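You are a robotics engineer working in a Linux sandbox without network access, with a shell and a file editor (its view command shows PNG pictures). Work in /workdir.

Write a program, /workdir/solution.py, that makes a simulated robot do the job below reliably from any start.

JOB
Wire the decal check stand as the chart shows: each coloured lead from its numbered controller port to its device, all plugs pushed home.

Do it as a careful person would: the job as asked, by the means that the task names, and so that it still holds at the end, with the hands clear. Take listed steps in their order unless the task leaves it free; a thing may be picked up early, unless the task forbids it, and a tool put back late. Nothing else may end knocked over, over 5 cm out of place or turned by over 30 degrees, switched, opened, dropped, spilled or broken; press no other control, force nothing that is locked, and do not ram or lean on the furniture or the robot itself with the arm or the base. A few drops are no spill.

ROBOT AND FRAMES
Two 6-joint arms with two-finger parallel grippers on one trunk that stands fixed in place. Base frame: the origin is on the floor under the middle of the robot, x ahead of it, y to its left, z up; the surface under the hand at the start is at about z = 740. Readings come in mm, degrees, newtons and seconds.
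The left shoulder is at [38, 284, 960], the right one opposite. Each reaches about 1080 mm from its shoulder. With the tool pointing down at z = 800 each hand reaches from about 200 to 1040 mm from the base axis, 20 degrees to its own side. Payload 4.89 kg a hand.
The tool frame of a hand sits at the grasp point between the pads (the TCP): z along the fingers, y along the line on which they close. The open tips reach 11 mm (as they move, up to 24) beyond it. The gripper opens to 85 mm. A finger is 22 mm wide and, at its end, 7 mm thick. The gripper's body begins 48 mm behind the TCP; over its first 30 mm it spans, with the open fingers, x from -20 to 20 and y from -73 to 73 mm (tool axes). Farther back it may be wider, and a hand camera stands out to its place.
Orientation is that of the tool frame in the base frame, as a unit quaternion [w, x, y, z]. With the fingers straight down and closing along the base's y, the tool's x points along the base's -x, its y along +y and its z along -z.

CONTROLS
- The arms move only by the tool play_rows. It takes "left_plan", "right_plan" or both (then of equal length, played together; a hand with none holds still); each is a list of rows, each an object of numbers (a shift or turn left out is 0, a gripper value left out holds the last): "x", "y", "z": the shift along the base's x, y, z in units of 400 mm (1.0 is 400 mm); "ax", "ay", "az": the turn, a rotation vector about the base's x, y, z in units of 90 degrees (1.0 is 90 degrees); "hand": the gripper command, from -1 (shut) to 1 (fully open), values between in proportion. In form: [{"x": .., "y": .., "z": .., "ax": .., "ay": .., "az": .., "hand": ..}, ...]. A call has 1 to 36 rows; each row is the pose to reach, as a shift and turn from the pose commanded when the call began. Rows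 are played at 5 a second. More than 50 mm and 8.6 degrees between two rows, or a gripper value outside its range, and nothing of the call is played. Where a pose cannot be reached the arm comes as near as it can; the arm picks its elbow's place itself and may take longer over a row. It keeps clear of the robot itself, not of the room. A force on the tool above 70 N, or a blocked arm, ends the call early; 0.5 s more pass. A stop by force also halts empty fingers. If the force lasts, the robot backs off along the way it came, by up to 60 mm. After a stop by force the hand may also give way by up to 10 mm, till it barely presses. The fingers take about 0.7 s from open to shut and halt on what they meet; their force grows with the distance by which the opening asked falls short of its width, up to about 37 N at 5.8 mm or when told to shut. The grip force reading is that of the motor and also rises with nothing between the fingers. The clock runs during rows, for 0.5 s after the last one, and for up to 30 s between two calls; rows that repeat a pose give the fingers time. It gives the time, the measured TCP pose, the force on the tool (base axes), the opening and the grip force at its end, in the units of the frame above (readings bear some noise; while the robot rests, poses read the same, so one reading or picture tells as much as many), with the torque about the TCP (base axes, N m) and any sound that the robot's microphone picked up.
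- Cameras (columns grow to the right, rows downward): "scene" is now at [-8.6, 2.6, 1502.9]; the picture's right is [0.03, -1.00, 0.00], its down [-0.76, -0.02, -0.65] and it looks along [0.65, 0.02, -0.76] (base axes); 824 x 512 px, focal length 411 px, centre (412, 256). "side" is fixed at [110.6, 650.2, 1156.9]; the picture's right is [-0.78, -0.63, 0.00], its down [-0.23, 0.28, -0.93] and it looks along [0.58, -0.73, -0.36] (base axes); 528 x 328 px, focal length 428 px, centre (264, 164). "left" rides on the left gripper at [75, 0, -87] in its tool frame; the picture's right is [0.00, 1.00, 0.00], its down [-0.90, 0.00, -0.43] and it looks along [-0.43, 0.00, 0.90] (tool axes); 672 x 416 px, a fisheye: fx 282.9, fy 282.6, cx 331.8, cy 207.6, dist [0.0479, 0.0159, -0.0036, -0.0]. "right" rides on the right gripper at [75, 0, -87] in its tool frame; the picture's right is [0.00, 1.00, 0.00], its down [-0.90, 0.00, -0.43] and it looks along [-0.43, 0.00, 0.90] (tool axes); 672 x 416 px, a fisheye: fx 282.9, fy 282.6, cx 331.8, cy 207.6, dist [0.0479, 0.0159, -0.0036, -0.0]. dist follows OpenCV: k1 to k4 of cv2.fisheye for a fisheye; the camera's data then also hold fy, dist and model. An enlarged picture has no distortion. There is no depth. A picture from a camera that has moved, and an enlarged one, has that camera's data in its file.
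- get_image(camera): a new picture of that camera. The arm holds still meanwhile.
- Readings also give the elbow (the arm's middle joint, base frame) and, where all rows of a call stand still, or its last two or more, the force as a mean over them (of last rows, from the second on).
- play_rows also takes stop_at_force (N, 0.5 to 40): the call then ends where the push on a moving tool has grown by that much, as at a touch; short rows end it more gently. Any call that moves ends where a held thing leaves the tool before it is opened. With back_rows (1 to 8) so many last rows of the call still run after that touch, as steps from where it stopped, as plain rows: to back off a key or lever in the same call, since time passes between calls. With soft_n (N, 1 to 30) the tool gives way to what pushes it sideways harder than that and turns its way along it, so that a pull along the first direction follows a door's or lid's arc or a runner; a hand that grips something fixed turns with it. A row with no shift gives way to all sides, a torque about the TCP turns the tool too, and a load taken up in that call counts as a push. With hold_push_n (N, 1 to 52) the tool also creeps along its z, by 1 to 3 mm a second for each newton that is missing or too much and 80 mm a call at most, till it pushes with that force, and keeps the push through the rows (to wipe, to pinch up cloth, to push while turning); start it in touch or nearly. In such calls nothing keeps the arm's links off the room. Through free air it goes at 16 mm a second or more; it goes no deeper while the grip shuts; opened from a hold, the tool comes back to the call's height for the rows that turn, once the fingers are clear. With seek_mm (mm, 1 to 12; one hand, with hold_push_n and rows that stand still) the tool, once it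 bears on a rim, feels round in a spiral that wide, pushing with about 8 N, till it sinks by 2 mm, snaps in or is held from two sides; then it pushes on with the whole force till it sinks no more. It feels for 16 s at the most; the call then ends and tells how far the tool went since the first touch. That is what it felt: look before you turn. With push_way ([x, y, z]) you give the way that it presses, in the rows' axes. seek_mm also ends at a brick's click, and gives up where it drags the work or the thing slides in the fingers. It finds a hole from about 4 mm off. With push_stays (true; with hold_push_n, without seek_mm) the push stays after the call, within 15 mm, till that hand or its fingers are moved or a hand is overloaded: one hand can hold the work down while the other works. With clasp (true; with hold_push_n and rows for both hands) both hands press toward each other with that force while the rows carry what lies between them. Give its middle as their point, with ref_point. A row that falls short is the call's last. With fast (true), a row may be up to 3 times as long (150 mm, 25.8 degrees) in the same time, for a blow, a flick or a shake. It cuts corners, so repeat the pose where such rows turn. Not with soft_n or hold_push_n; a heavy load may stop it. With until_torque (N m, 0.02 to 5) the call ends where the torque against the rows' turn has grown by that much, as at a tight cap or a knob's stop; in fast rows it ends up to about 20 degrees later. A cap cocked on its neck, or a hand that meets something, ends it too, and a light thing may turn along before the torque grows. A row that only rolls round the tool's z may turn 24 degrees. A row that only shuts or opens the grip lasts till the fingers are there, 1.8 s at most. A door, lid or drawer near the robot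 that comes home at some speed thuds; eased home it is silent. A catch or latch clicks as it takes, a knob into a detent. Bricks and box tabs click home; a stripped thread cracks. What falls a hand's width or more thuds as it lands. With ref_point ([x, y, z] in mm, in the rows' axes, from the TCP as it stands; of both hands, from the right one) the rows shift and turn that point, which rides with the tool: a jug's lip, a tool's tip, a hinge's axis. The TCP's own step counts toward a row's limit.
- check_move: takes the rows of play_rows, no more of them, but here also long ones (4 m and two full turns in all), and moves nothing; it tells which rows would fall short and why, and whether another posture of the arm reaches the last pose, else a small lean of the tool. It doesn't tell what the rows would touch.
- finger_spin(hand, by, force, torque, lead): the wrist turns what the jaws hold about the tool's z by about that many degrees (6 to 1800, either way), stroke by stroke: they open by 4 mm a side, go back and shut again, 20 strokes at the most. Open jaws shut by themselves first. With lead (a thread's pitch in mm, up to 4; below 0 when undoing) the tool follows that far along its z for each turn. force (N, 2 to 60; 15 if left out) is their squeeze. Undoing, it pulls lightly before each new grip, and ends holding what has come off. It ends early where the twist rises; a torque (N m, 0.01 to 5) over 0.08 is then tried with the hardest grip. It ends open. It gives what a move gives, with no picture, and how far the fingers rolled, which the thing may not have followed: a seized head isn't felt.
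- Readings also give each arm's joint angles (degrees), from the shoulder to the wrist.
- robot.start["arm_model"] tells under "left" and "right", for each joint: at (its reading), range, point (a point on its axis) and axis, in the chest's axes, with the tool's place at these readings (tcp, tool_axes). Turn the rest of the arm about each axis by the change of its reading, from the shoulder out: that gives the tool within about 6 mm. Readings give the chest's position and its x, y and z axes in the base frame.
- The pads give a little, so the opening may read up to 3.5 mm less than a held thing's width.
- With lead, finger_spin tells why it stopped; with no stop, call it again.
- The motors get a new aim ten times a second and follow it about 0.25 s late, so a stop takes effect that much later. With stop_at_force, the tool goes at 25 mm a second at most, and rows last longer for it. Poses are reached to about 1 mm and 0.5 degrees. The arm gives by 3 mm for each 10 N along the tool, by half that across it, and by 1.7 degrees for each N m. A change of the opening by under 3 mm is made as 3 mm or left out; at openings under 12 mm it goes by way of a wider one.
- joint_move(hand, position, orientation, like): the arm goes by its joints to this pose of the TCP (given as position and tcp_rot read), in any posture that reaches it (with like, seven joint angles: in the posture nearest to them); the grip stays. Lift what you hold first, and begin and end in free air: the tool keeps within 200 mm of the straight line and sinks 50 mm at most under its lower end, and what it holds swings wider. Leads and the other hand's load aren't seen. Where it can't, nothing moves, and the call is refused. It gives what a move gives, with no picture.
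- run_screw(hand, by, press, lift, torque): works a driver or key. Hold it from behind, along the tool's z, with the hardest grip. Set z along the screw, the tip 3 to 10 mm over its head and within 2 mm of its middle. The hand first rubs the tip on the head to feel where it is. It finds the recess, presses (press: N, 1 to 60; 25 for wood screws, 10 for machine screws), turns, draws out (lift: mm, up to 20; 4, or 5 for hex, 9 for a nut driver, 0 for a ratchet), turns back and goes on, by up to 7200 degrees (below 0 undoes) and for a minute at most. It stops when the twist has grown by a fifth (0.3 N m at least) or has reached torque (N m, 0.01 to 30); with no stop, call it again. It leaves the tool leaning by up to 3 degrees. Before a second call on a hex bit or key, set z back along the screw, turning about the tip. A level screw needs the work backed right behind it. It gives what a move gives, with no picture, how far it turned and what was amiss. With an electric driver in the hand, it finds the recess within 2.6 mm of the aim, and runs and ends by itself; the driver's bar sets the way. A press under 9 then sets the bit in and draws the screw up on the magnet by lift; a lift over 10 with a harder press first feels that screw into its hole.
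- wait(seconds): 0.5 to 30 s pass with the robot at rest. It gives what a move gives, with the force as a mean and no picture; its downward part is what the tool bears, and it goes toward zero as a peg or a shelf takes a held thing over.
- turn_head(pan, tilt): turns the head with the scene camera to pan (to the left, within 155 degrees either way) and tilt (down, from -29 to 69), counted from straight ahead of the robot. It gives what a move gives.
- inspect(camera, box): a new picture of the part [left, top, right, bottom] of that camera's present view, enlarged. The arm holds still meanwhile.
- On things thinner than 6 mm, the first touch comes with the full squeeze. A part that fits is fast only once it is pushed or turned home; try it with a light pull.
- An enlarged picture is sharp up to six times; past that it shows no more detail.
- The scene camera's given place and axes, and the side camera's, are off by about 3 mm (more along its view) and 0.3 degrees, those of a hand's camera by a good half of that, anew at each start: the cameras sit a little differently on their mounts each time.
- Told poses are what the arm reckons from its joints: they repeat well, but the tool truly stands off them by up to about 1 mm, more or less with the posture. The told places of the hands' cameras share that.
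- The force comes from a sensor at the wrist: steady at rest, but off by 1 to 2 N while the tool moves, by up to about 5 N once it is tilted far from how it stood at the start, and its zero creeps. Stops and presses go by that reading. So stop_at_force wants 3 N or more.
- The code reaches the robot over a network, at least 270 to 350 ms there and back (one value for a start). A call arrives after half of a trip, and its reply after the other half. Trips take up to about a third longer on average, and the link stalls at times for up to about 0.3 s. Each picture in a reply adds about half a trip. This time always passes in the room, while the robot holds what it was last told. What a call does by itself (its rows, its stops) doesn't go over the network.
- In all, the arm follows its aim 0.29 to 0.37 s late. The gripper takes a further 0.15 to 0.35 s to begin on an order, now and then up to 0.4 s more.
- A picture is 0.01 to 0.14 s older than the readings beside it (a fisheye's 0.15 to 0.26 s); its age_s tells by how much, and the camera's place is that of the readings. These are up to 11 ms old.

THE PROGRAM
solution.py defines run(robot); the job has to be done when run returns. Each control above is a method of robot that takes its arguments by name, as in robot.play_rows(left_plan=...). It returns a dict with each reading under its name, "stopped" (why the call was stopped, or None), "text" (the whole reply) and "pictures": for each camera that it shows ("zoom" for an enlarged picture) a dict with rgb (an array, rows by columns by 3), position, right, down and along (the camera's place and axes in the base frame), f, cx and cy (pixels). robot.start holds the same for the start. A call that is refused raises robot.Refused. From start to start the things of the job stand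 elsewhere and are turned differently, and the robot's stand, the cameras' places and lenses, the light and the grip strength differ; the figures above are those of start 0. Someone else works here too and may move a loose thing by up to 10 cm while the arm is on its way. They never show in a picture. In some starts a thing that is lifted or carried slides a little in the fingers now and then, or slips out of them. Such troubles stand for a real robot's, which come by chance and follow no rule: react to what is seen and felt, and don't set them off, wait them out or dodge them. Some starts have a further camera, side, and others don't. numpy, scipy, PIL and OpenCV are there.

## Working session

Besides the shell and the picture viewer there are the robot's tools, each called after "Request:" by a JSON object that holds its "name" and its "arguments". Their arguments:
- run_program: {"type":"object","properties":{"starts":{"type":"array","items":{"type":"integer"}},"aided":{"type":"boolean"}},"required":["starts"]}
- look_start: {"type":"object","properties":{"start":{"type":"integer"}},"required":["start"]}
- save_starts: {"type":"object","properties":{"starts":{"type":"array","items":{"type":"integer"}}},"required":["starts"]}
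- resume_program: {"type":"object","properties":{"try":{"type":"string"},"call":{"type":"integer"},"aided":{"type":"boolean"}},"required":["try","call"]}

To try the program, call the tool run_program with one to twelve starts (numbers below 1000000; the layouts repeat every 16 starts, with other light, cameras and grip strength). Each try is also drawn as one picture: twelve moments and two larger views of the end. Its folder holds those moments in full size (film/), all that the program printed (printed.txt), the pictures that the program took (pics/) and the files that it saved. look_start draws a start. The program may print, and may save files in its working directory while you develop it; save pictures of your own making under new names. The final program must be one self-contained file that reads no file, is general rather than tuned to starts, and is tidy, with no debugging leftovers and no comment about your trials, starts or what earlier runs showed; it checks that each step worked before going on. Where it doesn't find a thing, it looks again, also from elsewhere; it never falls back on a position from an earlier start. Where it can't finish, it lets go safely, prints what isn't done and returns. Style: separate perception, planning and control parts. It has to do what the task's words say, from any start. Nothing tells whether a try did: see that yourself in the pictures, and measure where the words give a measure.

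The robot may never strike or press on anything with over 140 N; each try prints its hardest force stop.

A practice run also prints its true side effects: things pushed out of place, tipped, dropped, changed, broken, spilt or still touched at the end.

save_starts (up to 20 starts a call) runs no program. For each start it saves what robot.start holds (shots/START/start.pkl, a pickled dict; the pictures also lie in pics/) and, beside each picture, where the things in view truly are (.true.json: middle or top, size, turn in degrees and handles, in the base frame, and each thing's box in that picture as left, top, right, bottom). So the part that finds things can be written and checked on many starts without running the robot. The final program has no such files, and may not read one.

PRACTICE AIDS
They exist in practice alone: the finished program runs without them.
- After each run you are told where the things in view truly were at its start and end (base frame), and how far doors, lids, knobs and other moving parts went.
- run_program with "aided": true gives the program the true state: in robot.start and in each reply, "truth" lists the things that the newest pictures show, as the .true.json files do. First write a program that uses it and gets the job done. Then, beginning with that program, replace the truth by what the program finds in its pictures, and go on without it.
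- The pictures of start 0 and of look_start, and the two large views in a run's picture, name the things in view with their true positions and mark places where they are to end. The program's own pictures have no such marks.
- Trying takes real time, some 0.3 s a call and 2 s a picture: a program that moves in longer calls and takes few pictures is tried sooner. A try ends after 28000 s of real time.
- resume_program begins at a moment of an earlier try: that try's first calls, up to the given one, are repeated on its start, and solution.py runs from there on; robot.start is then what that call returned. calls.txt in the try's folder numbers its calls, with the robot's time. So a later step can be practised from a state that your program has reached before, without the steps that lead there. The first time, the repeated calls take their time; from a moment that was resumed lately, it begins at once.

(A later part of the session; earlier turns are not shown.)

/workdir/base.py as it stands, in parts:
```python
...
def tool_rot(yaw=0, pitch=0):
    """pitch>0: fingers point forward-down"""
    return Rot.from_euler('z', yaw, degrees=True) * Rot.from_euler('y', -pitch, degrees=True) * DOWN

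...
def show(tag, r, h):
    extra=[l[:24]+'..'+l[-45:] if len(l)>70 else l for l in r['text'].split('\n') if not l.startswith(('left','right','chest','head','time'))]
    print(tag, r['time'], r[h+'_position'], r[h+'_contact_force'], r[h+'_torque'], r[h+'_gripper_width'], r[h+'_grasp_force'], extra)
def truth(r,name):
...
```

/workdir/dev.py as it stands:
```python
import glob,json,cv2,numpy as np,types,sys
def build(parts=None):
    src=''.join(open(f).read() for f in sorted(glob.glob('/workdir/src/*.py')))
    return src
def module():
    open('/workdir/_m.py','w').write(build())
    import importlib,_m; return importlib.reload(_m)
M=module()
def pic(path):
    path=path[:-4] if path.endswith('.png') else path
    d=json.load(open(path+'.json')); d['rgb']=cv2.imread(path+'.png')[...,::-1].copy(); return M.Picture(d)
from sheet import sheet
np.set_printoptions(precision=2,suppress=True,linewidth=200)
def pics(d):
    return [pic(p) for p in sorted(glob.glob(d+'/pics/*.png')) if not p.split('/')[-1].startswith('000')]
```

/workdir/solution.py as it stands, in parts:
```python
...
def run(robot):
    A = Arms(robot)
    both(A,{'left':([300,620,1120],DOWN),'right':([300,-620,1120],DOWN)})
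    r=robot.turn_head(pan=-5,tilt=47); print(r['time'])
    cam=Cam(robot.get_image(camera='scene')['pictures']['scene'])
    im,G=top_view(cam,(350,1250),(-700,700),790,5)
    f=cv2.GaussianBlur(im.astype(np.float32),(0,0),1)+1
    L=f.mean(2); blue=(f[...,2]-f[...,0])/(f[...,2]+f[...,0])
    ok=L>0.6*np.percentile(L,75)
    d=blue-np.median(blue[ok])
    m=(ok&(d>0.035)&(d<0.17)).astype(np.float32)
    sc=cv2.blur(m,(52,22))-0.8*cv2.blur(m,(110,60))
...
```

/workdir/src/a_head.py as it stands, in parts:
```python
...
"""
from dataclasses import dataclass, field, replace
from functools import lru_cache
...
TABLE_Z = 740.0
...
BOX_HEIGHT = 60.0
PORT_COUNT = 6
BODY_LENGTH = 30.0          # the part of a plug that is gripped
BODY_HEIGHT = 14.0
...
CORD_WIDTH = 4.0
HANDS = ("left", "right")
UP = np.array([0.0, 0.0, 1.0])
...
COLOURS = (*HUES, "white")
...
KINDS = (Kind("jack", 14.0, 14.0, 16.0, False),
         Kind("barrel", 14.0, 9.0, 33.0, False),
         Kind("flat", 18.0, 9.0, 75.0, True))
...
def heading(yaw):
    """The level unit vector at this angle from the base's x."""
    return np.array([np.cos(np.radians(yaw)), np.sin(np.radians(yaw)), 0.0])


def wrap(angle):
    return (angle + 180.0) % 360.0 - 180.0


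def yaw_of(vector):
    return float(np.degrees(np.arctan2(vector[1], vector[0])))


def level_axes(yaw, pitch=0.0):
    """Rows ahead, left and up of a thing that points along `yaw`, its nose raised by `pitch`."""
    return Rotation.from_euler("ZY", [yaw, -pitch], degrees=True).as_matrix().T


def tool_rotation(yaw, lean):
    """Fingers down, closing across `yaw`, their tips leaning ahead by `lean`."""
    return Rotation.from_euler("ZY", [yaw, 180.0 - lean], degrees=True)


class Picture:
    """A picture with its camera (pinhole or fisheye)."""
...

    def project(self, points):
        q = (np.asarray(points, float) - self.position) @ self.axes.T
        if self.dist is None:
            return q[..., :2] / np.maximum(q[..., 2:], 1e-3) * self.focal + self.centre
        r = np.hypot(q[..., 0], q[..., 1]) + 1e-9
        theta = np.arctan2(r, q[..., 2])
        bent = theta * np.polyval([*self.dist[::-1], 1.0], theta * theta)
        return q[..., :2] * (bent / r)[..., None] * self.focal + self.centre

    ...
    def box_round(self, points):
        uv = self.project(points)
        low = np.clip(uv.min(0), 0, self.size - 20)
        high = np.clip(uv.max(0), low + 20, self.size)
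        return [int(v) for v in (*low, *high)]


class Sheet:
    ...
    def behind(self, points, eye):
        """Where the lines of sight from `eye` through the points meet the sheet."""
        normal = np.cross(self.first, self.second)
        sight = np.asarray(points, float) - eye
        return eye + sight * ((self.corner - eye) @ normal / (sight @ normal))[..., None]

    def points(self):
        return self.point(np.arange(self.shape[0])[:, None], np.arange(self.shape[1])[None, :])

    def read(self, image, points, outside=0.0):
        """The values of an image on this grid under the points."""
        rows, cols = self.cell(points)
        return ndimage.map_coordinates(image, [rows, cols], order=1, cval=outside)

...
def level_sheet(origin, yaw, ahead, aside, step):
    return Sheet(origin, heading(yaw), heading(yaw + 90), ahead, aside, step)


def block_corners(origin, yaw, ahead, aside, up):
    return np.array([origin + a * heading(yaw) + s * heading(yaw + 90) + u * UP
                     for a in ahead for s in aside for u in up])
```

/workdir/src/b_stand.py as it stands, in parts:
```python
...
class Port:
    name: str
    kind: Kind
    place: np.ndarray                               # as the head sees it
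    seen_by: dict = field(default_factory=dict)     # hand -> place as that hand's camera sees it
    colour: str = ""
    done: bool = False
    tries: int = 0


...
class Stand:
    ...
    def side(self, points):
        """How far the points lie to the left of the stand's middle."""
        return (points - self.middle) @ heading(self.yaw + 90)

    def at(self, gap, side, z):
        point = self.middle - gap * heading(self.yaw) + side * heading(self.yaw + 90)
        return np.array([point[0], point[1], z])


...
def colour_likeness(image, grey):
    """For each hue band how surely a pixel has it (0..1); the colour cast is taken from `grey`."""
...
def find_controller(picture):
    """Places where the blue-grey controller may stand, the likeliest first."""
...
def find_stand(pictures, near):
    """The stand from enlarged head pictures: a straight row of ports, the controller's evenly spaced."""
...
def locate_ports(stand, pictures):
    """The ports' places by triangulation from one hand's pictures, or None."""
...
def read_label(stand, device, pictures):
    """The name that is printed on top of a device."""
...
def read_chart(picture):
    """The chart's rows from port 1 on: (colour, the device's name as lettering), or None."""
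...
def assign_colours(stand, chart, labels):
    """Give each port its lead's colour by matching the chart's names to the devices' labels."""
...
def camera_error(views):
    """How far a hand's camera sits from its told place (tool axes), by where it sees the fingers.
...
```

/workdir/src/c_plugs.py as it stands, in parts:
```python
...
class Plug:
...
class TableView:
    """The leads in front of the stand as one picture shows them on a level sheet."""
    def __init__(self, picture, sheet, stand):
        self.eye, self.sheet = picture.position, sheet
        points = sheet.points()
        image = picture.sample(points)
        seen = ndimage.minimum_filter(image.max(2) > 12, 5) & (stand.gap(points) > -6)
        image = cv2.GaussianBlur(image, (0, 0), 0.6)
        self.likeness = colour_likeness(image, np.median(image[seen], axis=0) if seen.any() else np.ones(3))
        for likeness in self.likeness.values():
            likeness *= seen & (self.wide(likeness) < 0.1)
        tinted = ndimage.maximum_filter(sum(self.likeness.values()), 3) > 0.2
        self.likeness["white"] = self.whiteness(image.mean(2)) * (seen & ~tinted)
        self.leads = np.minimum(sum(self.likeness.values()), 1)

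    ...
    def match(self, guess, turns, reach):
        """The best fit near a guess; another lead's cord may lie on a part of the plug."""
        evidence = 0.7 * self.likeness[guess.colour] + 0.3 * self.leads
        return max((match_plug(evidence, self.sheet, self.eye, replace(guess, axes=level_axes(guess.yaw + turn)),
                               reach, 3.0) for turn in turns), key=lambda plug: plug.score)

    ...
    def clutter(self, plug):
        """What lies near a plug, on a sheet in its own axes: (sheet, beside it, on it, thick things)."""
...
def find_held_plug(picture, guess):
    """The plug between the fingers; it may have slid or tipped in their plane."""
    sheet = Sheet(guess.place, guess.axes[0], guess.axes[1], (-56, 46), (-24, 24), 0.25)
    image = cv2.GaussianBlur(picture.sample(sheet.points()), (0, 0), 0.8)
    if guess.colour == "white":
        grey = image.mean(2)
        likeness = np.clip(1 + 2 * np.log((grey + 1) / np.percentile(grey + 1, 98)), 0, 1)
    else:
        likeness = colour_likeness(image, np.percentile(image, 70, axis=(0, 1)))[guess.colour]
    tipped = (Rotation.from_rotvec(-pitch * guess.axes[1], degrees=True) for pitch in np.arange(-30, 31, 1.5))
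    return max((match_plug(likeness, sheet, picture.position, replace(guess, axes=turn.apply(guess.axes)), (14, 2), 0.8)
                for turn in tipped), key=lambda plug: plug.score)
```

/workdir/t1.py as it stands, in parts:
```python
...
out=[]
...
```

View /workdir/v/a.png

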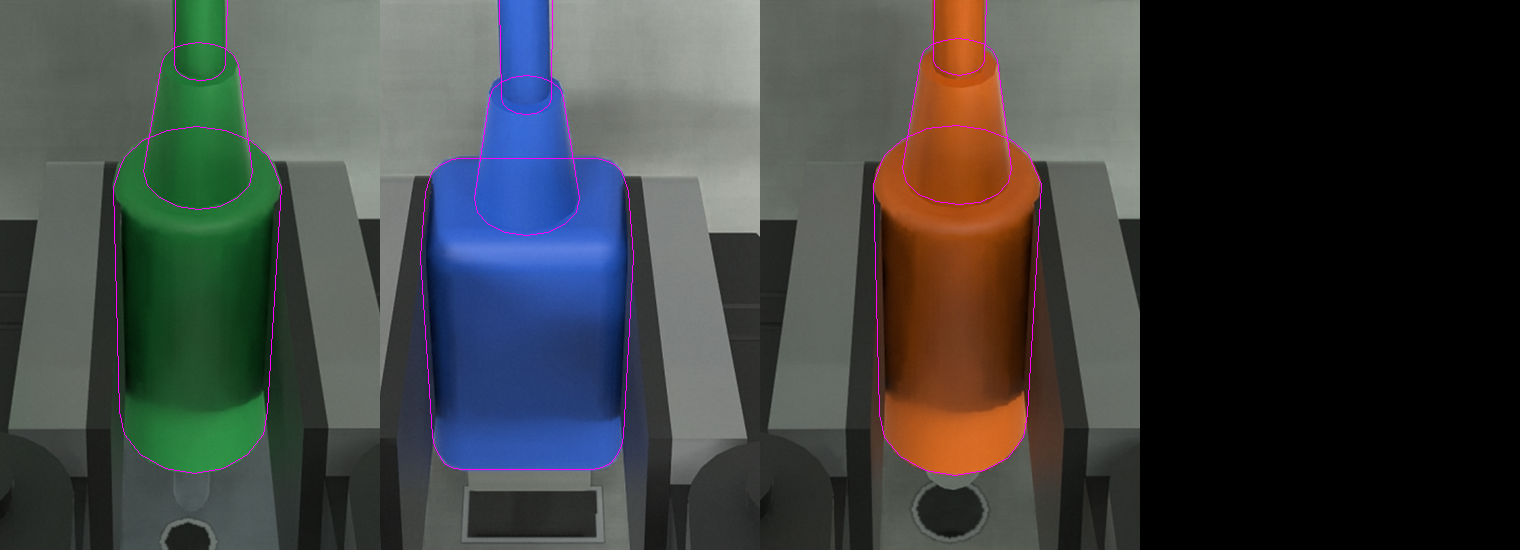

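```bash
cd /workdir && python3 - <<'E'
s=open('src/c_plugs.py').read()
s=s.replace('''        likeness = colour_likeness(image, np.percentile(image, 70, axis=(0, 1)))[guess.colour]
''','''        chroma = np.ptp(image, axis=2) * colour_likeness(image, np.percentile(image, 70, axis=(0, 1)))[guess.colour]
        likeness = np.clip(2.2 * chroma / max(np.percentile(chroma, 98), 25) - 0.5, 0, 1)
''')
open('src/c_plugs.py','w').write(s)
E
python3 t5.py
cat > src/d_plan.py <<'E'


# ---------------------------------------------------------------------------- planning

LEAN = 3.0                  # keeps the wrist back from the devices
FINGER_WIDTH = 22.0
FINGER_THICKNESS = 7.0
FINGER_REACH = 24.0         # of the nearly shut tips beyond the TCP
SHOULDERS = {"left": np.array([38.0, 284.0]), "right": np.array([38.0, -284.0])}
ARM_REACH = 925.0           # level distance from the shoulder, tool down
LYING_Z = TABLE_Z + BODY_HEIGHT / 2


@dataclass
class Pose:
    position: np.ndarray
    yaw: float
    lean: float = LEAN

    @property
    def rotation(self):
        return tool_rotation(self.yaw, self.lean)

    def shifted(self, shift):
        return replace(self, position=self.position + shift)

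    def towards(self, other, part):
        return Pose(*(mine + part * (its - mine) for mine, its in
                      ((self.position, other.position), (self.yaw, other.yaw), (self.lean, other.lean))))


def pose_of_tips(place, yaw, lean=LEAN):
    """The pose that puts the middle of the nearly shut finger tips at a place."""
    return Pose(place - tool_rotation(yaw, lean).apply([0, 0, FINGER_REACH]), yaw, lean)


def in_tool(plug, position, rotation):
    return replace(plug, place=rotation.inv().apply(plug.place - position), axes=rotation.inv().apply(plug.axes))


def in_room(held, position, rotation):
    return replace(held, place=position + rotation.apply(held.place), axes=rotation.apply(held.axes))


@dataclass
class Grasp:
    """Where the fingers take a plug, counted from its middle."""
    ahead: float
    aside: float
    height: float           # of the tips over the table
    opening: float
    cost: float

    def pose(self, plug):
        place = plug.place + self.ahead * plug.axes[0] + self.aside * plug.axes[1]
        return pose_of_tips(np.array([*place[:2], TABLE_Z + self.height]), plug.yaw)


def plan_grasp(view, plug):
    """The grasp that keeps the fingers off everything else; they may stay above cords on the table."""
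    sheet, beside, over, thick = view.clutter(plug)
    local = (sheet.points() - plug.place) @ plug.axes.T
    grasps = []
    for ahead in (-3.0, 1.0, -7.0):
        between = np.abs(local[..., 0] - ahead) < FINGER_WIDTH / 2 + 1.5
        for play, aside in ((6, 0), (4, 0), (5, 2.5), (5, -2.5), (2.5, 0)):
            opening = plug.kind.width + 2 * play
            swept = between & (np.abs(local[..., 1] - aside) < opening / 2 + FINGER_THICKNESS + 1.5)
            cords, on_top, plugs = (np.sum(mask & swept) * sheet.step ** 2 for mask in (beside, over, thick))
            cost = 0.05 * (6 - play) + 0.04 * abs(aside) + 0.05 * abs(ahead + 3)
            if on_top > 6 or plugs > 3:
                cost += 4 + (on_top + plugs) / 50
            if cords > 3:
                grasps.append(Grasp(ahead, aside, CORD_WIDTH + 0.6, opening, cost + 1 + cords / 200))
            else:
                grasps.append(Grasp(ahead, aside, 1.5, opening, cost))
    return min(grasps, key=lambda grasp: grasp.cost)


def stretch(hand, *places):
    return max(np.linalg.norm(place[:2] - SHOULDERS[hand]) for place in places)


@dataclass
class Step:
    plug: Plug
    port: Port
    hand: str
    cost: float


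def plan_steps(stand, view, loose, setbacks):
    """The plugs that could be put in next, the most promising first.

    Free plugs go before covered ones, and near ones before far ones, since finished leads hang over
    the near part of the table. `setbacks` counts the failed tries for each port.
    """
    steps = []
    for colour, plugs in loose.items():
        ports = sorted((p for p in stand.ports if p.colour == colour and not p.done), key=lambda p: stand.side(p.place))
        plugs = sorted(plugs, key=lambda plug: stand.side(plug.place))
        if len(plugs) < len(ports):
            ports.sort(key=lambda port: min((np.linalg.norm(port.place - p.place) for p in plugs), default=0))
        for plug, port in zip(plugs, ports):
            hand = min(HANDS, key=lambda hand: stretch(hand, plug.place, port.place))
            cost = (plan_grasp(view, plug).cost + stand.gap(plug.place) / 200
                    + np.linalg.norm(plug.place - port.place) / 400 + 1.5 * setbacks[port]
                    + (plug.score < 0.3) - 0.7 * (len(ports) == 1))
            steps.append(Step(plug, port, hand, cost))
    return sorted(steps, key=lambda step: step.cost)


def aim_plug(held, tip, yaw):
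    """The pose that holds a plug level along `yaw` with its tip at a place; `held` is in tool axes."""
    lean = float(np.clip(np.degrees(np.arctan2(held.axes[0, 2], -held.axes[0, 0])), -2, 20))
    return Pose(tip - tool_rotation(yaw, lean).apply(held.tip), yaw, lean)
E
cat > src/e_control.py <<'E'


# ---------------------------------------------------------------------------- control

WIDE_OPEN = 85.0
FREE_STEP, CARRY_STEP, TURN_STEP = 45.0, 20.0, 8.0      # for each row
MOST_ROWS = 36


class Setback(Exception):
    """A step did not work; the job looks again and goes on."""


class Body:
    """The robot's arms, grippers and cameras."""

    def __init__(self, robot):
        self.robot = robot
        self.readings = dict(robot.start)
        self.aims = {hand: self.measured(hand) for hand in HANDS}      # as commanded: position, rotation
        self.poses = {hand: Pose(np.zeros(3), 0.0) for hand in HANDS}
        self.camera_errors = {camera: np.zeros(3) for camera in ("scene", *HANDS)}
        self.grip_boxes = {}
        for hand in HANDS:
            self.take_over(hand)
            position, rotation = self.aims[hand]
            corners = block_corners(np.zeros(3), 0, (-45, 50), (-26, 26), (19,))
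            self.grip_boxes[hand] = Picture(robot.start["pictures"][hand]).box_round(position + rotation.apply(corners))

    def call(self, name, **arguments):
        reply = getattr(self.robot, name)(**arguments)
        self.readings.update(reply)
        return reply

    def measured(self, hand):
        quaternion = np.roll(self.readings[hand + "_tcp_rot"], -1)
        return np.array(self.readings[hand + "_position"], float), Rotation.from_quat(quaternion)

    def opening(self, hand):
        return self.readings[hand + "_gripper_width"]

    def take_over(self, hand):
        """Go on from where the hand really is."""
        position, rotation = self.aims[hand] = self.measured(hand)
        yaw = self.poses[hand].yaw
        yaw += wrap(yaw_of(rotation.apply([0, 1, 0])) - 90 - yaw)
        self.poses[hand] = Pose(position, yaw, float(np.degrees(np.arcsin(rotation.apply([0, 0, 1]) @ heading(yaw)))))

    def play(self, paths, opening=None, **options):
        """Play equally long lists of poses, one for each hand named; gives the last reply."""
        length = len(next(iter(paths.values())))
        for first in range(0, length, MOST_ROWS):
            plans = {}
            for hand, path in paths.items():
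                position, rotation = self.aims[hand]
                plans[hand + "_plan"] = rows = []
                for pose in path[first:first + MOST_ROWS]:
                    values = np.r_[(pose.position - position) / 400,
                                   (pose.rotation * rotation.inv()).as_rotvec(degrees=True) / 90]
                    rows.append(dict(zip(("x", "y", "z", "ax", "ay", "az"), map(float, values))))
                    if opening is not None:
                        rows[-1]["hand"] = float(2 * opening / WIDE_OPEN - 1)
            reply = self.call("play_rows", **plans, **options)
            for hand, path in paths.items():
                pose = self.poses[hand] = path[:first + MOST_ROWS][-1]
                self.aims[hand] = pose.position, pose.rotation
                if reply["stopped"] or "hold_push_n" in options:
                    self.take_over(hand)
            if reply["stopped"]:
                break
        return reply

    def path(self, hand, goals, step):
        path = [self.poses[hand]]
        for goal in goals:
            start = path[-1]
            count = 1 + int(max(np.linalg.norm(goal.position - start.position) / step,
                                np.hypot(goal.yaw - start.yaw, goal.lean - start.lean) / TURN_STEP))
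            path += [start.towards(goal, k / count) for k in range(1, count + 1)]
        return path[1:]

    def move(self, routes, opening=None, step=FREE_STEP, **options):
        """Take each hand through its list of poses; it is a setback if one doesn't arrive."""
        paths = {hand: self.path(hand, goals, step) for hand, goals in routes.items()}
        length = max(map(len, paths.values())) + 1
        reply = self.play({hand: path + path[-1:] * (length - len(path)) for hand, path in paths.items()},
                          opening, **options)
        if reply["stopped"]:
            raise Setback(reply["stopped"])
        for hand in routes:
            if np.linalg.norm(self.measured(hand)[0] - self.poses[hand].position) > 8:
                raise Setback(f"the {hand} hand fell short of its goal")

    def feel(self, hand, goal, force, step):
        """Move towards a pose till something is touched; gives the way that is left."""
        self.play({hand: self.path(hand, [goal], step) + [goal]}, stop_at_force=force)
        return goal.position - self.measured(hand)[0]

    def set_fingers(self, hand, opening):
        self.play({hand: [self.poses[hand]] * 4}, opening)
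        return self.opening(hand)

    def push(self, hand, way, force, seek):
        """Press along `way`, feeling round for the hole; tells whether a catch was heard."""
        reply = self.play({hand: [self.poses[hand]] * 8}, hold_push_n=force, seek_mm=seek,
                          push_way=[float(v) for v in way])
        return "snap" in reply["text"]

    def look(self, camera, box=None):
        """A picture, or an enlarged part of it, with the camera's known error taken off."""
        if box is None:
            picture = Picture(self.call("get_image", camera=camera)["pictures"][camera])
        else:
            picture = Picture(self.call("inspect", camera=camera, box=box)["pictures"]["zoom"])
        error = self.camera_errors[camera]
        picture.position += self.measured(camera)[1].apply(error) if camera in HANDS else error
        return picture
E
cat > src/f_job.py <<'E'


# ---------------------------------------------------------------------------- the job

PARKING = {"left": Pose(np.array([520.0, 560.0, 1120.0]), 0.0), "right": Pose(np.array([520.0, -580.0, 1120.0]), 0.0)}
HEAD_TURNS = ((-5, 47), (12, 42), (-22, 52))
TRAVEL_Z = 940.0            # of the TCP, over the stand's boxes and what stands near
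HOVER = 85.0                # over a grasp, for the look at the plug
CARRY_Z = TABLE_Z + 62      # of a carried plug, over those that are plugged in
PUSH_FORCE = 22.0
MOST_ROUNDS = 45


class Job:
    def __init__(self, robot):
        self.body = Body(robot)
        self.refusal = robot.Refused
        self.stand = None
        self.overview = None
        self.setbacks = Counter()

    # ---- getting to know the stand

    def zoom(self, origin, yaw, ahead, aside, heights):
        corners = block_corners(np.array([origin[0], origin[1], 0.0]), yaw, ahead, aside, heights)
        return self.body.look("scene", self.overview.box_round(corners))

    def read_stand(self):
        """Find the ports with the head, and from the chart the colour that each takes."""
        for pan, tilt in HEAD_TURNS:
            self.body.call("turn_head", pan=pan, tilt=tilt)
            self.overview = self.body.look("scene")
            for near in find_controller(self.overview):
                zooms = [self.zoom(near, 0, (-80, 30), aside, (TABLE_Z, TABLE_Z + BOX_HEIGHT))
                         for aside in ((-170, 170), (130, 470), (-470, -130))]
                stand = find_stand(zooms, near)
                if stand is None:
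                    continue
                chart = read_chart(self.zoom(stand.middle, stand.yaw, (140, 260), (-190, 190), (820, 1090)))
                if assign_colours(stand, chart, [read_label(stand, device, zooms) for device in stand.devices]):
                    return stand
        return None

    def survey_pose(self, side, gap):
        rotation = tool_rotation(self.stand.yaw, 30)
        camera = self.stand.at(gap, side, self.stand.middle[2] + 125)
        return Pose(camera - rotation.apply([75, 0, -87]), self.stand.yaw, 30)

    def survey(self):
        """Measure the ports with each hand's own camera, which is set true by its view of the fingers."""
        body, stand = self.body, self.stand
        views = {hand: [] for hand in HANDS}
        for left, right, gap in ((280, -70, 205), (70, -280, 205), (170, -170, 190), (330, -20, 190), (20, -330, 190)):
            goals = {"left": self.survey_pose(left, gap), "right": self.survey_pose(right, gap)}
            body.move({hand: self.route(hand, goal) for hand, goal in goals.items()}, WIDE_OPEN)
            for hand in HANDS:
                views[hand].append((body.look(hand), *body.measured(hand)))
            if len(views["left"]) < 2:
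                continue
            errors = {hand: camera_error(views[hand]) for hand in HANDS}
            places = {hand: locate_ports(stand, [picture.moved(rotation.apply(errors[hand]))
                                                 for picture, _, rotation in views[hand]]) for hand in HANDS}
            if all(found is not None for found in places.values()):
                break
        else:
            return False
        shift = np.mean(list(places.values()), axis=(0, 1)) - np.mean([port.place for port in stand.ports], axis=0)
        body.camera_errors = {**errors, "scene": shift}
        self.overview = self.overview.moved(shift)
        stand.middle = stand.middle + shift
        stand.yaw = yaw_of(np.mean([found[PORT_COUNT] - found[-1] for found in places.values()], axis=0)) - 90
        for index, port in enumerate(stand.ports):
            port.place = port.place + shift
            port.seen_by = {hand: found[index] for hand, found in places.items()}
        return True

    # ---- moving about

    def route(self, hand, goal):
        """From where the hand is to a pose, keeping high on the way."""
        start = self.body.poses[hand]
        if np.linalg.norm((goal.position - start.position)[:2]) < 250 and min(start.position[2], goal.position[2]) > 820:
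            return [goal]
        high = [pose.shifted((TRAVEL_Z - pose.position[2]) * UP) for pose in (start, goal) if pose.position[2] < TRAVEL_Z]
        return [*high, goal]

    def park(self):
        routes = {hand: self.route(hand, PARKING[hand]) for hand in HANDS
                  if np.linalg.norm(self.body.poses[hand].position - PARKING[hand].position) > 5}
        if routes:
            self.body.move(routes)

    # ---- looking at the leads

    def take_stock(self):
        """Mark the ports that hold their plug; gives the view of the table and the loose plugs by colour."""
        stand = self.stand
        picture = self.zoom(stand.middle, stand.yaw, (-310, 0), (-520, 520), (TABLE_Z, TABLE_Z + BOX_HEIGHT))
        seated = []
        row = TableView(picture, level_sheet(stand.middle, stand.yaw, (-90, 40), (-460, 460), 1.0), None)
        for port in stand.ports:
            home = Plug(port.colour, port.kind, port.place - BODY_LENGTH / 2 * heading(stand.yaw), level_axes(stand.yaw))
            seen = row.match(home, (0,), (8, 4))
            log("seat", port.colour, port.name, port.done, round(seen.score, 2), seen.place - home.place)
            if port.done:
                seated.append(home)
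        view = TableView(picture, level_sheet(stand.at(0, 0, LYING_Z), stand.yaw, (-340, 10), (-560, 560), 1.0), stand)
        loose = {}
        for colour in COLOURS:
            free = [port for port in stand.ports if port.colour == colour and not port.done]
            if free:
                plugs = [plug for plug in view.plugs(colour, free[0].kind)
                         if all(np.linalg.norm(view.sheet.behind(s.place, view.eye) - plug.place) > 25 for s in seated)]
                loose[colour] = plugs[:len(free)]
        return view, loose

    def close_look(self, hand, plug):
        """Find a plug again from right above it; gives it with its grasp."""
        for _ in range(3):
            hover = pose_of_tips(plug.place + HOVER * UP, plug.yaw)
            self.body.move({hand: self.route(hand, hover)}, WIDE_OPEN)
            sheet = level_sheet(plug.place, plug.yaw, (-100, 60), (-80, 80), 0.5)
            view = TableView(self.body.look(hand), sheet, self.stand)
            plugs = [p for p in view.plugs(plug.colour, plug.kind) if p.score > 0.25]
            if not plugs:
                raise Setback(f"the {plug.colour} plug is not where it was")
            seen = min(plugs, key=lambda p: np.linalg.norm(p.place - plug.place) - 40 * p.score)
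            log("close", seen.place - plug.place, round(wrap(seen.yaw - plug.yaw)), round(seen.score, 2))
            if np.linalg.norm(seen.place - plug.place) < 15 and abs(wrap(seen.yaw - plug.yaw)) < 20:
                return replace(seen, axes=level_axes(seen.yaw)), plan_grasp(view, seen)
            plug = seen
        raise Setback(f"the {plug.colour} plug doesn't lie still")

    def look_at_grip(self, hand, held):
        """The held plug as it now sits between the fingers (tool axes)."""
        picture = self.body.look(hand, self.body.grip_boxes[hand])
        frame = self.body.measured(hand)
        seen = in_tool(find_held_plug(picture, in_room(held, *frame)), *frame)
        log("held", seen.place - held.place, round(seen.score, 2),
            round(float(np.degrees(np.arcsin(seen.axes[0] @ held.axes[2]))), 1), seen.tip - held.tip)
        return seen

    # ---- handling a plug

    def pick(self, hand, plug):
        """Take a plug off the table; gives it in tool axes."""
        body = self.body
        plug, grasp = self.close_look(hand, plug)
        log("grasp", grasp, plug.place, round(plug.yaw))
        pose = grasp.pose(plug)
        pose.yaw = body.poses[hand].yaw + wrap(pose.yaw - body.poses[hand].yaw)
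        body.move({hand: [pose.shifted(60 * UP), pose.shifted(20 * UP)]}, grasp.opening, step=15)
        left = body.feel(hand, pose, 4, 3)
        log("down", left)
        if left[2] < -5:
            raise Setback("something lies in the fingers' way")
        width = body.set_fingers(hand, 0)
        log("width", width, body.readings[hand + "_grasp_force"])
        if abs(width - plug.kind.width) > 1.2:
            raise Setback(f"the fingers hold {width} mm, which is not the {plug.colour} plug")
        held = in_tool(plug, *body.measured(hand))
        return replace(held, place=held.place * [1, 0, 1], axes=tool_rotation(0, LEAN).as_matrix())

    def carry(self, hand, held, port):
        """Bring a plug before its port, over the other plugs and clear of the stand."""
        body, stand = self.body, self.stand
        start = body.poses[hand]
        lifted = start.shifted((CARRY_Z - LYING_Z) * UP)
        lifted = lifted.shifted(-max(55 - stand.gap(start.position), 0) * heading(stand.yaw))
        goal = aim_plug(held, port.seen_by[hand] - 8 * heading(stand.yaw), stand.yaw)
        above = goal.shifted((CARRY_Z - port.place[2]) * UP - 12 * heading(stand.yaw))
        body.move({hand: [lifted, above, goal]}, step=CARRY_STEP)

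    def insert(self, hand, held, port):
        """Push a plug home."""
        body, way = self.body, heading(self.stand.yaw)
        for seek in (4, 7):
            if abs(body.opening(hand) - held.kind.width) > 1.5:
                raise Setback(f"the {held.colour} plug has left the fingers")
            seen = self.look_at_grip(hand, held)
            body.move({hand: [aim_plug(seen, port.seen_by[hand] - 2.5 * way, self.stand.yaw)]}, step=5)
            heard = body.push(hand, way, PUSH_FORCE, seek)
            depth = (in_room(seen, *body.measured(hand)).tip - port.seen_by[hand]) @ way
            log("push", heard, round(depth - held.kind.nose, 1))
            self.look_at_grip(hand, held)
            if heard:
                return
            body.move({hand: [body.poses[hand].shifted(-(depth + 8) * way)]}, step=5)
        raise Setback(f"the {held.colour} plug didn't go into {port.name}")

    def let_go(self, hand, width):
        body = self.body
        body.set_fingers(hand, width + 10)
        body.move({hand: [body.poses[hand].shifted(45 * UP - 6 * heading(self.stand.yaw))]}, step=15)

    def lay_down(self, hand):
        """Set whatever is held on the table before the stand, and leave it."""
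        body, stand = self.body, self.stand
        body.take_over(hand)
        pose = body.poses[hand]
        if 3 < body.opening(hand) < 30 and body.readings[hand + "_grasp_force"] > 10 and pose.position[2] > 775:
            pose = replace(pose.shifted(-max(90 - stand.gap(pose.position), 0) * heading(stand.yaw)), lean=LEAN)
            body.move({hand: [pose]}, step=CARRY_STEP)
            body.feel(hand, pose.shifted((TABLE_Z + 2 + FINGER_REACH - pose.position[2]) * UP), 4, 4)
        self.let_go(hand, max(body.opening(hand), BODY_HEIGHT))

    def connect(self, step):
        held = self.pick(step.hand, step.plug)
        self.carry(step.hand, held, step.port)
        self.insert(step.hand, held, step.port)
        self.let_go(step.hand, held.kind.width)
        step.port.done = True

    def work(self):
        self.park()
        self.stand = self.read_stand()
        if self.stand is None or not self.survey():
            print("Not done: the stand's ports or its chart could not be made out.")
            return
        log("stand", self.stand.middle, round(self.stand.yaw, 2), self.body.camera_errors,
            [p.seen_by for p in self.stand.controller[:1]])
        for _ in range(MOST_ROUNDS):
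            self.park()
            view, loose = self.take_stock()
            steps = plan_steps(self.stand, view, loose, self.setbacks)
            if not steps or sum(self.setbacks.values()) > 8:
                break
            step = steps[0]
            log("STEP", step.plug.colour, step.port.name, step.hand, step.plug.place, round(step.plug.yaw),
                round(step.cost, 2), {c: len(p) for c, p in loose.items()})
            try:
                self.connect(step)
            except Setback as trouble:
                print(f"Trying again: {trouble}.")
                self.setbacks[step.port] += 1
                self.lay_down(step.hand)
        missing = [f"{port.colour} at {port.name}" for port in self.stand.ports if not port.done]
        print("Not done: " + ", ".join(missing) if missing else "All leads are plugged in.")


def run(robot):
    Job(robot).work()
E
python3 - <<'E'
s=open('/workdir/src/a_head.py').read()
s=s.replace("from dataclasses","from collections import Counter\nfrom copy import copy\nfrom dataclasses")
s=s.replace('''    def project(self, points):''','''    def moved(self, shift):
        picture = copy(self)
        picture.position = self.position + shift
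        return picture

    def project(self, points):''')
open('/workdir/src/a_head.py','w').write(s)
s=open('/workdir/src/c_plugs.py').read()
s=s.replace('''        seen = ndimage.minimum_filter(image.max(2) > 12, 5) & (stand.gap(points) > -6)
''','''        seen = ndimage.minimum_filter(image.max(2) > 12, 5)
        if stand is not None:
            seen &= stand.gap(points) > -6
''')
open('/workdir/src/c_plugs.py','w').write(s)
s=open('/workdir/src/b_stand.py').read()
s=s.replace("    tries: int = 0\n","")
open('/workdir/src/b_stand.py','w').write(s)
E
cat > dbg.py <<'E'


# ---- development only
import pickle as _pickle
np.set_printoptions(precision=1, suppress=True, linewidth=250)
_state = {"n": 0, "t": 0.0, "f": None, "pics": []}
def log(*a):
    if _state["f"] is None: _state["f"] = open("log.txt", "a")
    print("%d t%.0f" % (_state["n"], _state["t"]), *a, file=_state["f"], flush=True)
_print = print
def print(*a, **k):
    if "file" not in k: log("PRINT", *a)
    _print(*a, **k)
_call = Body.call
def _logged(self, name, **k):
    r = _call(self, name, **k)
    _state["n"] += 1; _state["t"] = r.get("time", _state["t"])
    extra = [l[:150] for l in r["text"].split("\n") if not l.startswith(("left", "right", "chest", "head", "time", "scene", "zoom"))]
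    if name == "play_rows":
        hs = [h for h in HANDS if h + "_plan" in k]
        log("  .", len(k[hs[0] + "_plan"]), *[(r[h + "_position"], r[h + "_contact_force"], r[h + "_gripper_width"]) for h in hs], *extra)
    if name in ("get_image", "inspect"):
        _state["pics"].append((_state["n"], k, {h: (r.get(h + "_position"), r.get(h + "_tcp_rot")) for h in HANDS}, dict(self.camera_errors), r.get("truth")))
        _pickle.dump(_state["pics"], open("pics.pkl", "wb"))
    return r
Body.call = _logged
_run = run
def run(robot):
    job = Job(robot)
    try:
        job.work()
    finally:
        if job.stand: _pickle.dump(dict(middle=job.stand.middle, yaw=job.stand.yaw, ports=[(p.name, p.kind.name, p.place, p.seen_by, p.colour) for p in job.stand.ports]), open("stand.pkl", "wb"))
E
cat > mk.py <<'E'
import glob,sys,re
src=''.join(open(f).read() for f in sorted(glob.glob('/workdir/src/*.py')))
if 'final' in sys.argv:
    import ast
    lines=src.split('\n'); drop=set()
    for n in ast.walk(ast.parse(src)):
        if isinstance(n,ast.Expr) and isinstance(n.value,ast.Call) and getattr(n.value.func,'id','')=='log':
            drop|=set(range(n.lineno-1,n.end_lineno))
    src='\n'.join(l for i,l in enumerate(lines) if i not in drop)
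else:
    src+=open('/workdir/dbg.py').read()
    for a in sys.argv[1:]: src+=open(a).read()
compile(src,'solution.py','exec')
open('/workdir/solution.py','w').write(src)
E
python3 mk.py && python3 -c "
from dev import *
import base
print((M.tool_rotation(30,10)*base.tool_rot(30,10).inv()).magnitude())
p=M.Plug('red',M.KINDS[0],np.array([700,0,747.]),M.level_axes(30)); g=M.Grasp(-3,0,1.5,26,0).pose(p); h=M.in_tool(p,g.position,g.rotation); print(g,h.place,h.axes,M.tool_rotation(0,3).as_matrix()); print(M.aim_plug(h,np.array([780,0,770]),0))
"
```

```text
[-0.3  0.6  0.7] [ 75.6    0.95 -87.3 ] 0.3599123954772949
[-2.3 -2.8  2.5] [ 74.8   0.1 -86.5] 0.28894996643066406
0 green [0.   0.25 0.  ] -1.5 0.32 [-0.01  0.25 -0.76] 0.34
1 green [-4.75  0.    0.  ] -30.0 0.28 [ -8.64   0.   -14.5 ] 0.33
2 green [0. 0. 0.] -1.5 0.31 [-0.01  0.   -0.76] 0.33
3 green [ 0.25 -0.25  0.  ] -7.5 0.27 [ 0.   -0.25 -3.79] 0.32
7 green [4.5  0.25 0.  ] -18.0 0.3 [ 3.08  0.25 -8.96] 0.32
8 blue [1. 0. 0.] -1.5 0.4 [ 0.99  0.   -0.63] 0.33
9 blue [0.75 0.   0.  ] -7.5 0.31 [ 0.54  0.   -3.13] 0.33
15 blue [1.25 0.   0.  ] -7.5 0.27 [ 1.04  0.   -3.13] 0.34
16 orange [0.   0.25 0.  ] 0.0 0.38 [0.   0.25 0.  ] 0.35
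17 orange [0.   0.25 0.  ] -4.5 0.33 [-0.07  0.25 -1.88] 0.34
23 orange [0.   0.25 0.  ] 0.0 0.35 [0.   0.25 0.  ] 0.32
5.898059818321143e-17
Pose(position=array([696.31,  -2.13, 765.47]), yaw=29.999999999999996, lean=3.0) [-3.28 -0.   18.66] [[-1.    0.    0.05]
 [ 0.    1.    0.  ]
 [-0.05  0.   -1.  ]] [[-1.    0.    0.05]
 [ 0.    1.    0.  ]
 [-0.05  0.   -1.  ]]
Pose(position=array([746.74,   0.  , 788.47]), yaw=0, lean=2.999999999999998)
```

Request:
{"name": "run_program", "arguments": {"starts": [0,2,13,15], "aided": true}}

```text
start 0: the program crashed; ended at 107 s after 52 calls; force stops 0; side effects: rig white lead a is still touched; picture: runs/007_start0/film.png
truly, at the start (base frame, mm): yellow lead middle [592.0, 38.0, 747.0]; yellow plug middle [706.0, 6.0, 748.0], turned 84.0 degrees; yellow plug middle [718.0, -19.0, 747.0], turned 62.0 degrees; white lead middle [573.0, 343.0, 743.0]; white plug middle [699.0, 309.0, 747.0], turned -116.0 degrees; white plug middle [677.0, 264.0, 747.0], turned -116.0 degrees; blue lead middle [554.0, 45.0, 743.0]; blue plug middle [672.0, 107.0, 747.0], turned -70.0 degrees; blue plug middle [679.0, 65.0, 747.0], turned -72.0 degrees; orange lead middle [546.0, -325.0, 744.0]; orange plug middle [672.0, -339.0, 747.0], turned -105.0 degrees; orange plug middle [665.0, -388.0, 747.0], turned -107.0 degrees; green lead middle [584.0, -217.0, 743.0]; green plug middle [700.0, -150.0, 747.0], turned -70.0 degrees; green plug middle [716.0, -197.0, 747.0], turned -71.0 degrees; red lead middle [499.0, -252.0, 744.0]
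truly, at the end (base frame, mm): yellow lead middle [592.0, 38.0, 747.0]; yellow plug middle [706.0, 6.0, 748.0], turned 84.0 degrees; yellow plug middle [718.0, -19.0, 747.0], turned 62.0 degrees; white lead middle [596.0, 207.0, 748.0]; white plug middle [710.0, 221.0, 774.0], turned -90.0 degrees; white plug middle [732.0, 222.0, 747.0], turned -77.0 degrees; blue lead middle [554.0, 45.0, 743.0]; blue plug middle [672.0, 107.0, 747.0], turned -70.0 degrees; blue plug middle [679.0, 65.0, 747.0], turned -72.0 degrees; orange lead middle [546.0, -324.0, 744.0]; orange plug middle [672.0, -339.0, 747.0], turned -105.0 degrees; orange plug middle [665.0, -389.0, 747.0], turned -107.0 degrees; green lead middle [654.0, -242.0, 755.0]; green plug middle [771.0, -130.0, 770.0], turned -90.0 degrees; green plug middle [771.0, -360.0, 770.0], turned -90.0 degrees; red lead middle [506.0, -253.0, 744.0]
Trying again: the left hand fell short of its goal.
Traceback (most recent call last):
  File "solution.py", line 1066, in work
    self.connect(step)
    ~~~~~~~~~~~~^^^^^^
  File "solution.py", line 1044, in connect
    self.insert(step.hand, held, step.port)
    ~~~~~~~~~~~^^^^^^^^^^^^^^^^^^^^^^^^^^^^
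  File "solution.py", line 1015, in insert
    body.move({hand: [aim_plug(seen, port.seen_by[hand] - 2.5 * way, self.stand.yaw)]}, step=5)
    ~~~~~~~~~^^^^^^^^^^^^^^^^^^^^^^^^^^^^^^^^^^^^^^^^^^^^^^^^^^^^^^^^^^^^^^^^^^^^^^^^^^^^^^^^^^
  File "solution.py", line 809, in move
    raise Setback(f"the {hand} hand fell short of its goal")
<run_path>.Setback: the left hand fell short of its goal

During handling of the above exception, another exception occurred:

Traceback (most recent call last):
  File "solution.py", line 1107, in run
    job.work()
    ~~~~~~~~^^
  File "solution.py", line 1070, in work
    self.lay_down(step.hand)
    ~~~~~~~~~~~~~^^^^^^^^^^^
  File "solution.py", line 1037, in lay_down
    body.move({hand: [pose]}, step=CARRY_STEP)
    ~~~~~~~~~^^^^^^^^^^^^^^^^^^^^^^^^^^^^^^^^^
  File "solution.py", line 809, in move
    raise Setback(f"the {hand} hand fell short of its goal")
<run_path>.Setback: the left hand fell short of its goal

start 2: the program ran to its end; ended at 528 s after 229 calls; force stops 0; side effects: none; picture: runs/007_start2/film.png
truly, at the start (base frame, mm): yellow lead middle [652.0, -111.0, 743.0]; yellow plug middle [781.0, -77.0, 747.0], turned -86.0 degrees; yellow plug middle [784.0, -128.0, 747.0], turned -86.0 degrees; white lead middle [559.0, 104.0, 740.0]; white plug middle [687.0, 130.0, 747.0], turned -89.0 degrees; white plug middle [688.0, 80.0, 747.0], turned -89.0 degrees; blue lead middle [673.0, 4.0, 743.0]; blue plug middle [795.0, 51.0, 747.0], turned -80.0 degrees; blue plug middle [804.0, 2.0, 747.0], turned -80.0 degrees; orange lead middle [643.0, -556.0, 743.0]; orange plug middle [733.0, -460.0, 747.0], turned -54.0 degrees; orange plug middle [762.0, -501.0, 747.0], turned -54.0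 degrees; green lead middle [682.0, -263.0, 743.0]; green plug middle [816.0, -255.0, 747.0], turned -97.0 degrees; green plug middle [809.0, -305.0, 747.0], turned -97.0 degrees; red lead middle [657.0, -438.0, 743.0]
truly, at the end (base frame, mm): yellow lead middle [769.0, 55.0, 756.0]; yellow plug middle [871.0, 215.0, 770.0], turned -89.0 degrees; yellow plug middle [871.0, -70.0, 770.0], turned -90.0 degrees; white lead middle [761.0, -11.0, 756.0]; white plug middle [869.0, 120.0, 770.0], turned -90.0 degrees; white plug middle [869.0, -150.0, 770.0], turned -90.0 degrees; blue lead middle [750.0, -20.0, 752.0]; blue plug middle [869.0, 25.0, 770.0], turned -90.0 degrees; blue plug middle [869.0, -109.0, 770.0], turned -92.0 degrees; orange lead middle [772.0, -289.0, 762.0]; orange plug middle [869.0, -191.0, 771.0], turned -89.0 degrees; orange plug middle [869.0, -365.0, 770.0], turned -90.0 degrees; green lead middle [761.0, -359.0, 753.0]; green plug middle [871.0, -230.0, 770.0], turned -90.0 degrees; green plug middle [871.0, -460.0, 770.0], turned -91.0 degrees; red lead middle [767.0, -358.0, 763.0]
Trying again: something lies in the fingers' way.
Trying again: something lies in the fingers' way.
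Trying again: the fingers hold 3.6 mm, which is not the orange plug.
Trying again: something lies in the fingers' way.
Trying again: the fingers hold 5.3 mm, which is not the orange plug.
All leads are plugged in.

start 13: the program ran to its end; ended at 621 s after 255 calls; force stops 0; side effects: none; picture: runs/007_start13/film.png
truly, at the start (base frame, mm): yellow lead middle [620.0, -68.0, 743.0]; yellow plug middle [748.0, -104.0, 747.0], turned -117.0 degrees; yellow plug middle [725.0, -149.0, 747.0], turned -117.0 degrees; white lead middle [558.0, 89.0, 743.0]; white plug middle [677.0, 143.0, 747.0], turned -76.0 degrees; white plug middle [689.0, 95.0, 747.0], turned -76.0 degrees; blue lead middle [548.0, -73.0, 743.0]; blue plug middle [677.0, -47.0, 747.0], turned -90.0 degrees; blue plug middle [676.0, -97.0, 747.0], turned -87.0 degrees; orange lead middle [631.0, -540.0, 743.0]; orange plug middle [732.0, -456.0, 747.0], turned -62.0 degrees; orange plug middle [756.0, -501.0, 747.0], turned -62.0 degrees; green lead middle [649.0, -275.0, 743.0]; green plug middle [765.0, -209.0, 747.0], turned -71.0 degrees; green plug middle [781.0, -256.0, 747.0], turned -71.0 degrees; red lead middle [606.0, -366.0, 743.0]
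truly, at the end (base frame, mm): yellow lead middle [755.0, 75.0, 759.0]; yellow plug middle [821.0, 215.0, 770.0], turned -89.0 degrees; yellow plug middle [821.0, -70.0, 770.0], turned -90.0 degrees; white lead middle [711.0, -15.0, 754.0]; white plug middle [819.0, 120.0, 770.0], turned -90.0 degrees; white plug middle [819.0, -150.0, 770.0], turned -90.0 degrees; blue lead middle [721.0, 111.0, 748.0]; blue plug middle [782.0, 14.0, 747.0], turned -117.0 degrees; blue plug middle [806.0, 25.0, 751.0], turned -105.0 degrees; orange lead middle [723.0, -286.0, 761.0]; orange plug middle [819.0, -190.0, 770.0], turned -90.0 degrees; orange plug middle [819.0, -365.0, 770.0], turned -90.0 degrees; green lead middle [706.0, -358.0, 755.0]; green plug middle [821.0, -230.0, 770.0], turned -90.0 degrees; green plug middle [821.0, -460.0, 770.0], turned -90.0 degrees; red lead middle [718.0, -406.0, 755.0]
Trying again: the blue plug didn't go into device 3 from the left.
Trying again: something lies in the fingers' way.
Trying again: something lies in the fingers' way.
Trying again: something lies in the fingers' way.
Trying again: something lies in the fingers' way.
Trying again: something lies in the fingers' way.
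Trying again: something lies in the fingers' way.
Trying again: something lies in the fingers' way.
Trying again: something lies in the fingers' way.
Not done: blue at controller port 2

start 15: the program crashed; ended at 196 s after 88 calls; force stops 0; side effects: none; picture: runs/007_start15/film.png
truly, at the start (base frame, mm): yellow lead middle [388.0, 28.0, 743.0]; yellow plug middle [516.0, -16.0, 747.0], turned -120.0 degrees; yellow plug middle [486.0, -58.0, 747.0], turned -118.0 degrees; white lead middle [333.0, 145.0, 743.0]; white plug middle [449.0, 206.0, 747.0], turned -73.0 degrees; white plug middle [463.0, 158.0, 747.0], turned -73.0 degrees; blue lead middle [325.0, 24.0, 744.0]; blue plug middle [430.0, 102.0, 747.0], turned -65.0 degrees; blue plug middle [452.0, 57.0, 747.0], turned -65.0 degrees; orange lead middle [324.0, -480.0, 743.0]; orange plug middle [430.0, -402.0, 747.0], turned -65.0 degrees; orange plug middle [451.0, -448.0, 747.0], turned -65.0 degrees; green lead middle [339.0, -192.0, 743.0]; green plug middle [465.0, -146.0, 747.0], turned -81.0 degrees; green plug middle [473.0, -195.0, 747.0], turned -81.0 degrees; red lead middle [416.0, -244.0, 743.0]
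truly, at the end (base frame, mm): yellow lead middle [427.0, 17.0, 750.0]; yellow plug middle [521.0, -17.0, 747.0], turned -129.0 degrees; yellow plug middle [571.0, -20.0, 770.0], turned -90.0 degrees; white lead middle [407.0, 184.0, 749.0]; white plug middle [569.0, 170.0, 771.0], turned -91.0 degrees; white plug middle [467.0, 155.0, 747.0], turned -65.0 degrees; blue lead middle [327.0, 22.0, 744.0]; blue plug middle [432.0, 100.0, 747.0], turned -58.0 degrees; blue plug middle [452.0, 57.0, 747.0], turned -65.0 degrees; orange lead middle [324.0, -480.0, 743.0]; orange plug middle [430.0, -403.0, 747.0], turned -64.0 degrees; orange plug middle [451.0, -448.0, 747.0], turned -65.0 degrees; green lead middle [424.0, -174.0, 748.0]; green plug middle [571.0, -180.0, 770.0], turned -90.0 degrees; green plug middle [525.0, -219.0, 747.0], turned -86.0 degrees; red lead middle [466.0, -369.0, 759.0]
Trying again: the white plug is not where it was.
Traceback (most recent call last):
  File "solution.py", line 1066, in work
    self.connect(step)
    ~~~~~~~~~~~~^^^^^^
  File "solution.py", line 1042, in connect
    held = self.pick(step.hand, step.plug)
  File "solution.py", line 982, in pick
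    plug, grasp = self.close_look(hand, plug)
                  ~~~~~~~~~~~~~~~^^^^^^^^^^^^
  File "solution.py", line 960, in close_look
    raise Setback(f"the {plug.colour} plug is not where it was")
<run_path>.Setback: the white plug is not where it was

During handling of the above exception, another exception occurred:

Traceback (most recent call last):
  File "solution.py", line 1107, in run
    job.work()
    ~~~~~~~~^^
  File "solution.py", line 1070, in work
    self.lay_down(step.hand)
    ~~~~~~~~~~~~~^^^^^^^^^^^
  File "solution.py", line 1039, in lay_down
    self.let_go(hand, max(body.opening(hand), BODY_HEIGHT))
    ~~~~~~~~~~~^^^^^^^^^^^^^^^^^^^^^^^^^^^^^^^^^^^^^^^^^^^^
  File "solution.py", line 1027, in let_go
    body.set_fingers(hand, width + 10)
    ~~~~~~~~~~~~~~~~^^^^^^^^^^^^^^^^^^
  File "solution.py", line 817, in set_fingers
    self.play({hand: [self.poses[hand]] * 4}, opening)
    ~~~~~~~~~^^^^^^^^^^^^^^^^^^^^^^^^^^^^^^^^^^^^^^^^^
  File "solution.py", line 780, in play
    reply = self.call("play_rows", **plans, **options)
  File "solution.py", line 1092, in _logged
    r = _call(self, name, **k)
  File "solution.py", line 748, in call
    reply = getattr(self.robot, name)(**arguments)
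Refused: 1.2305882352941175 is not a number from -1 to 1
```

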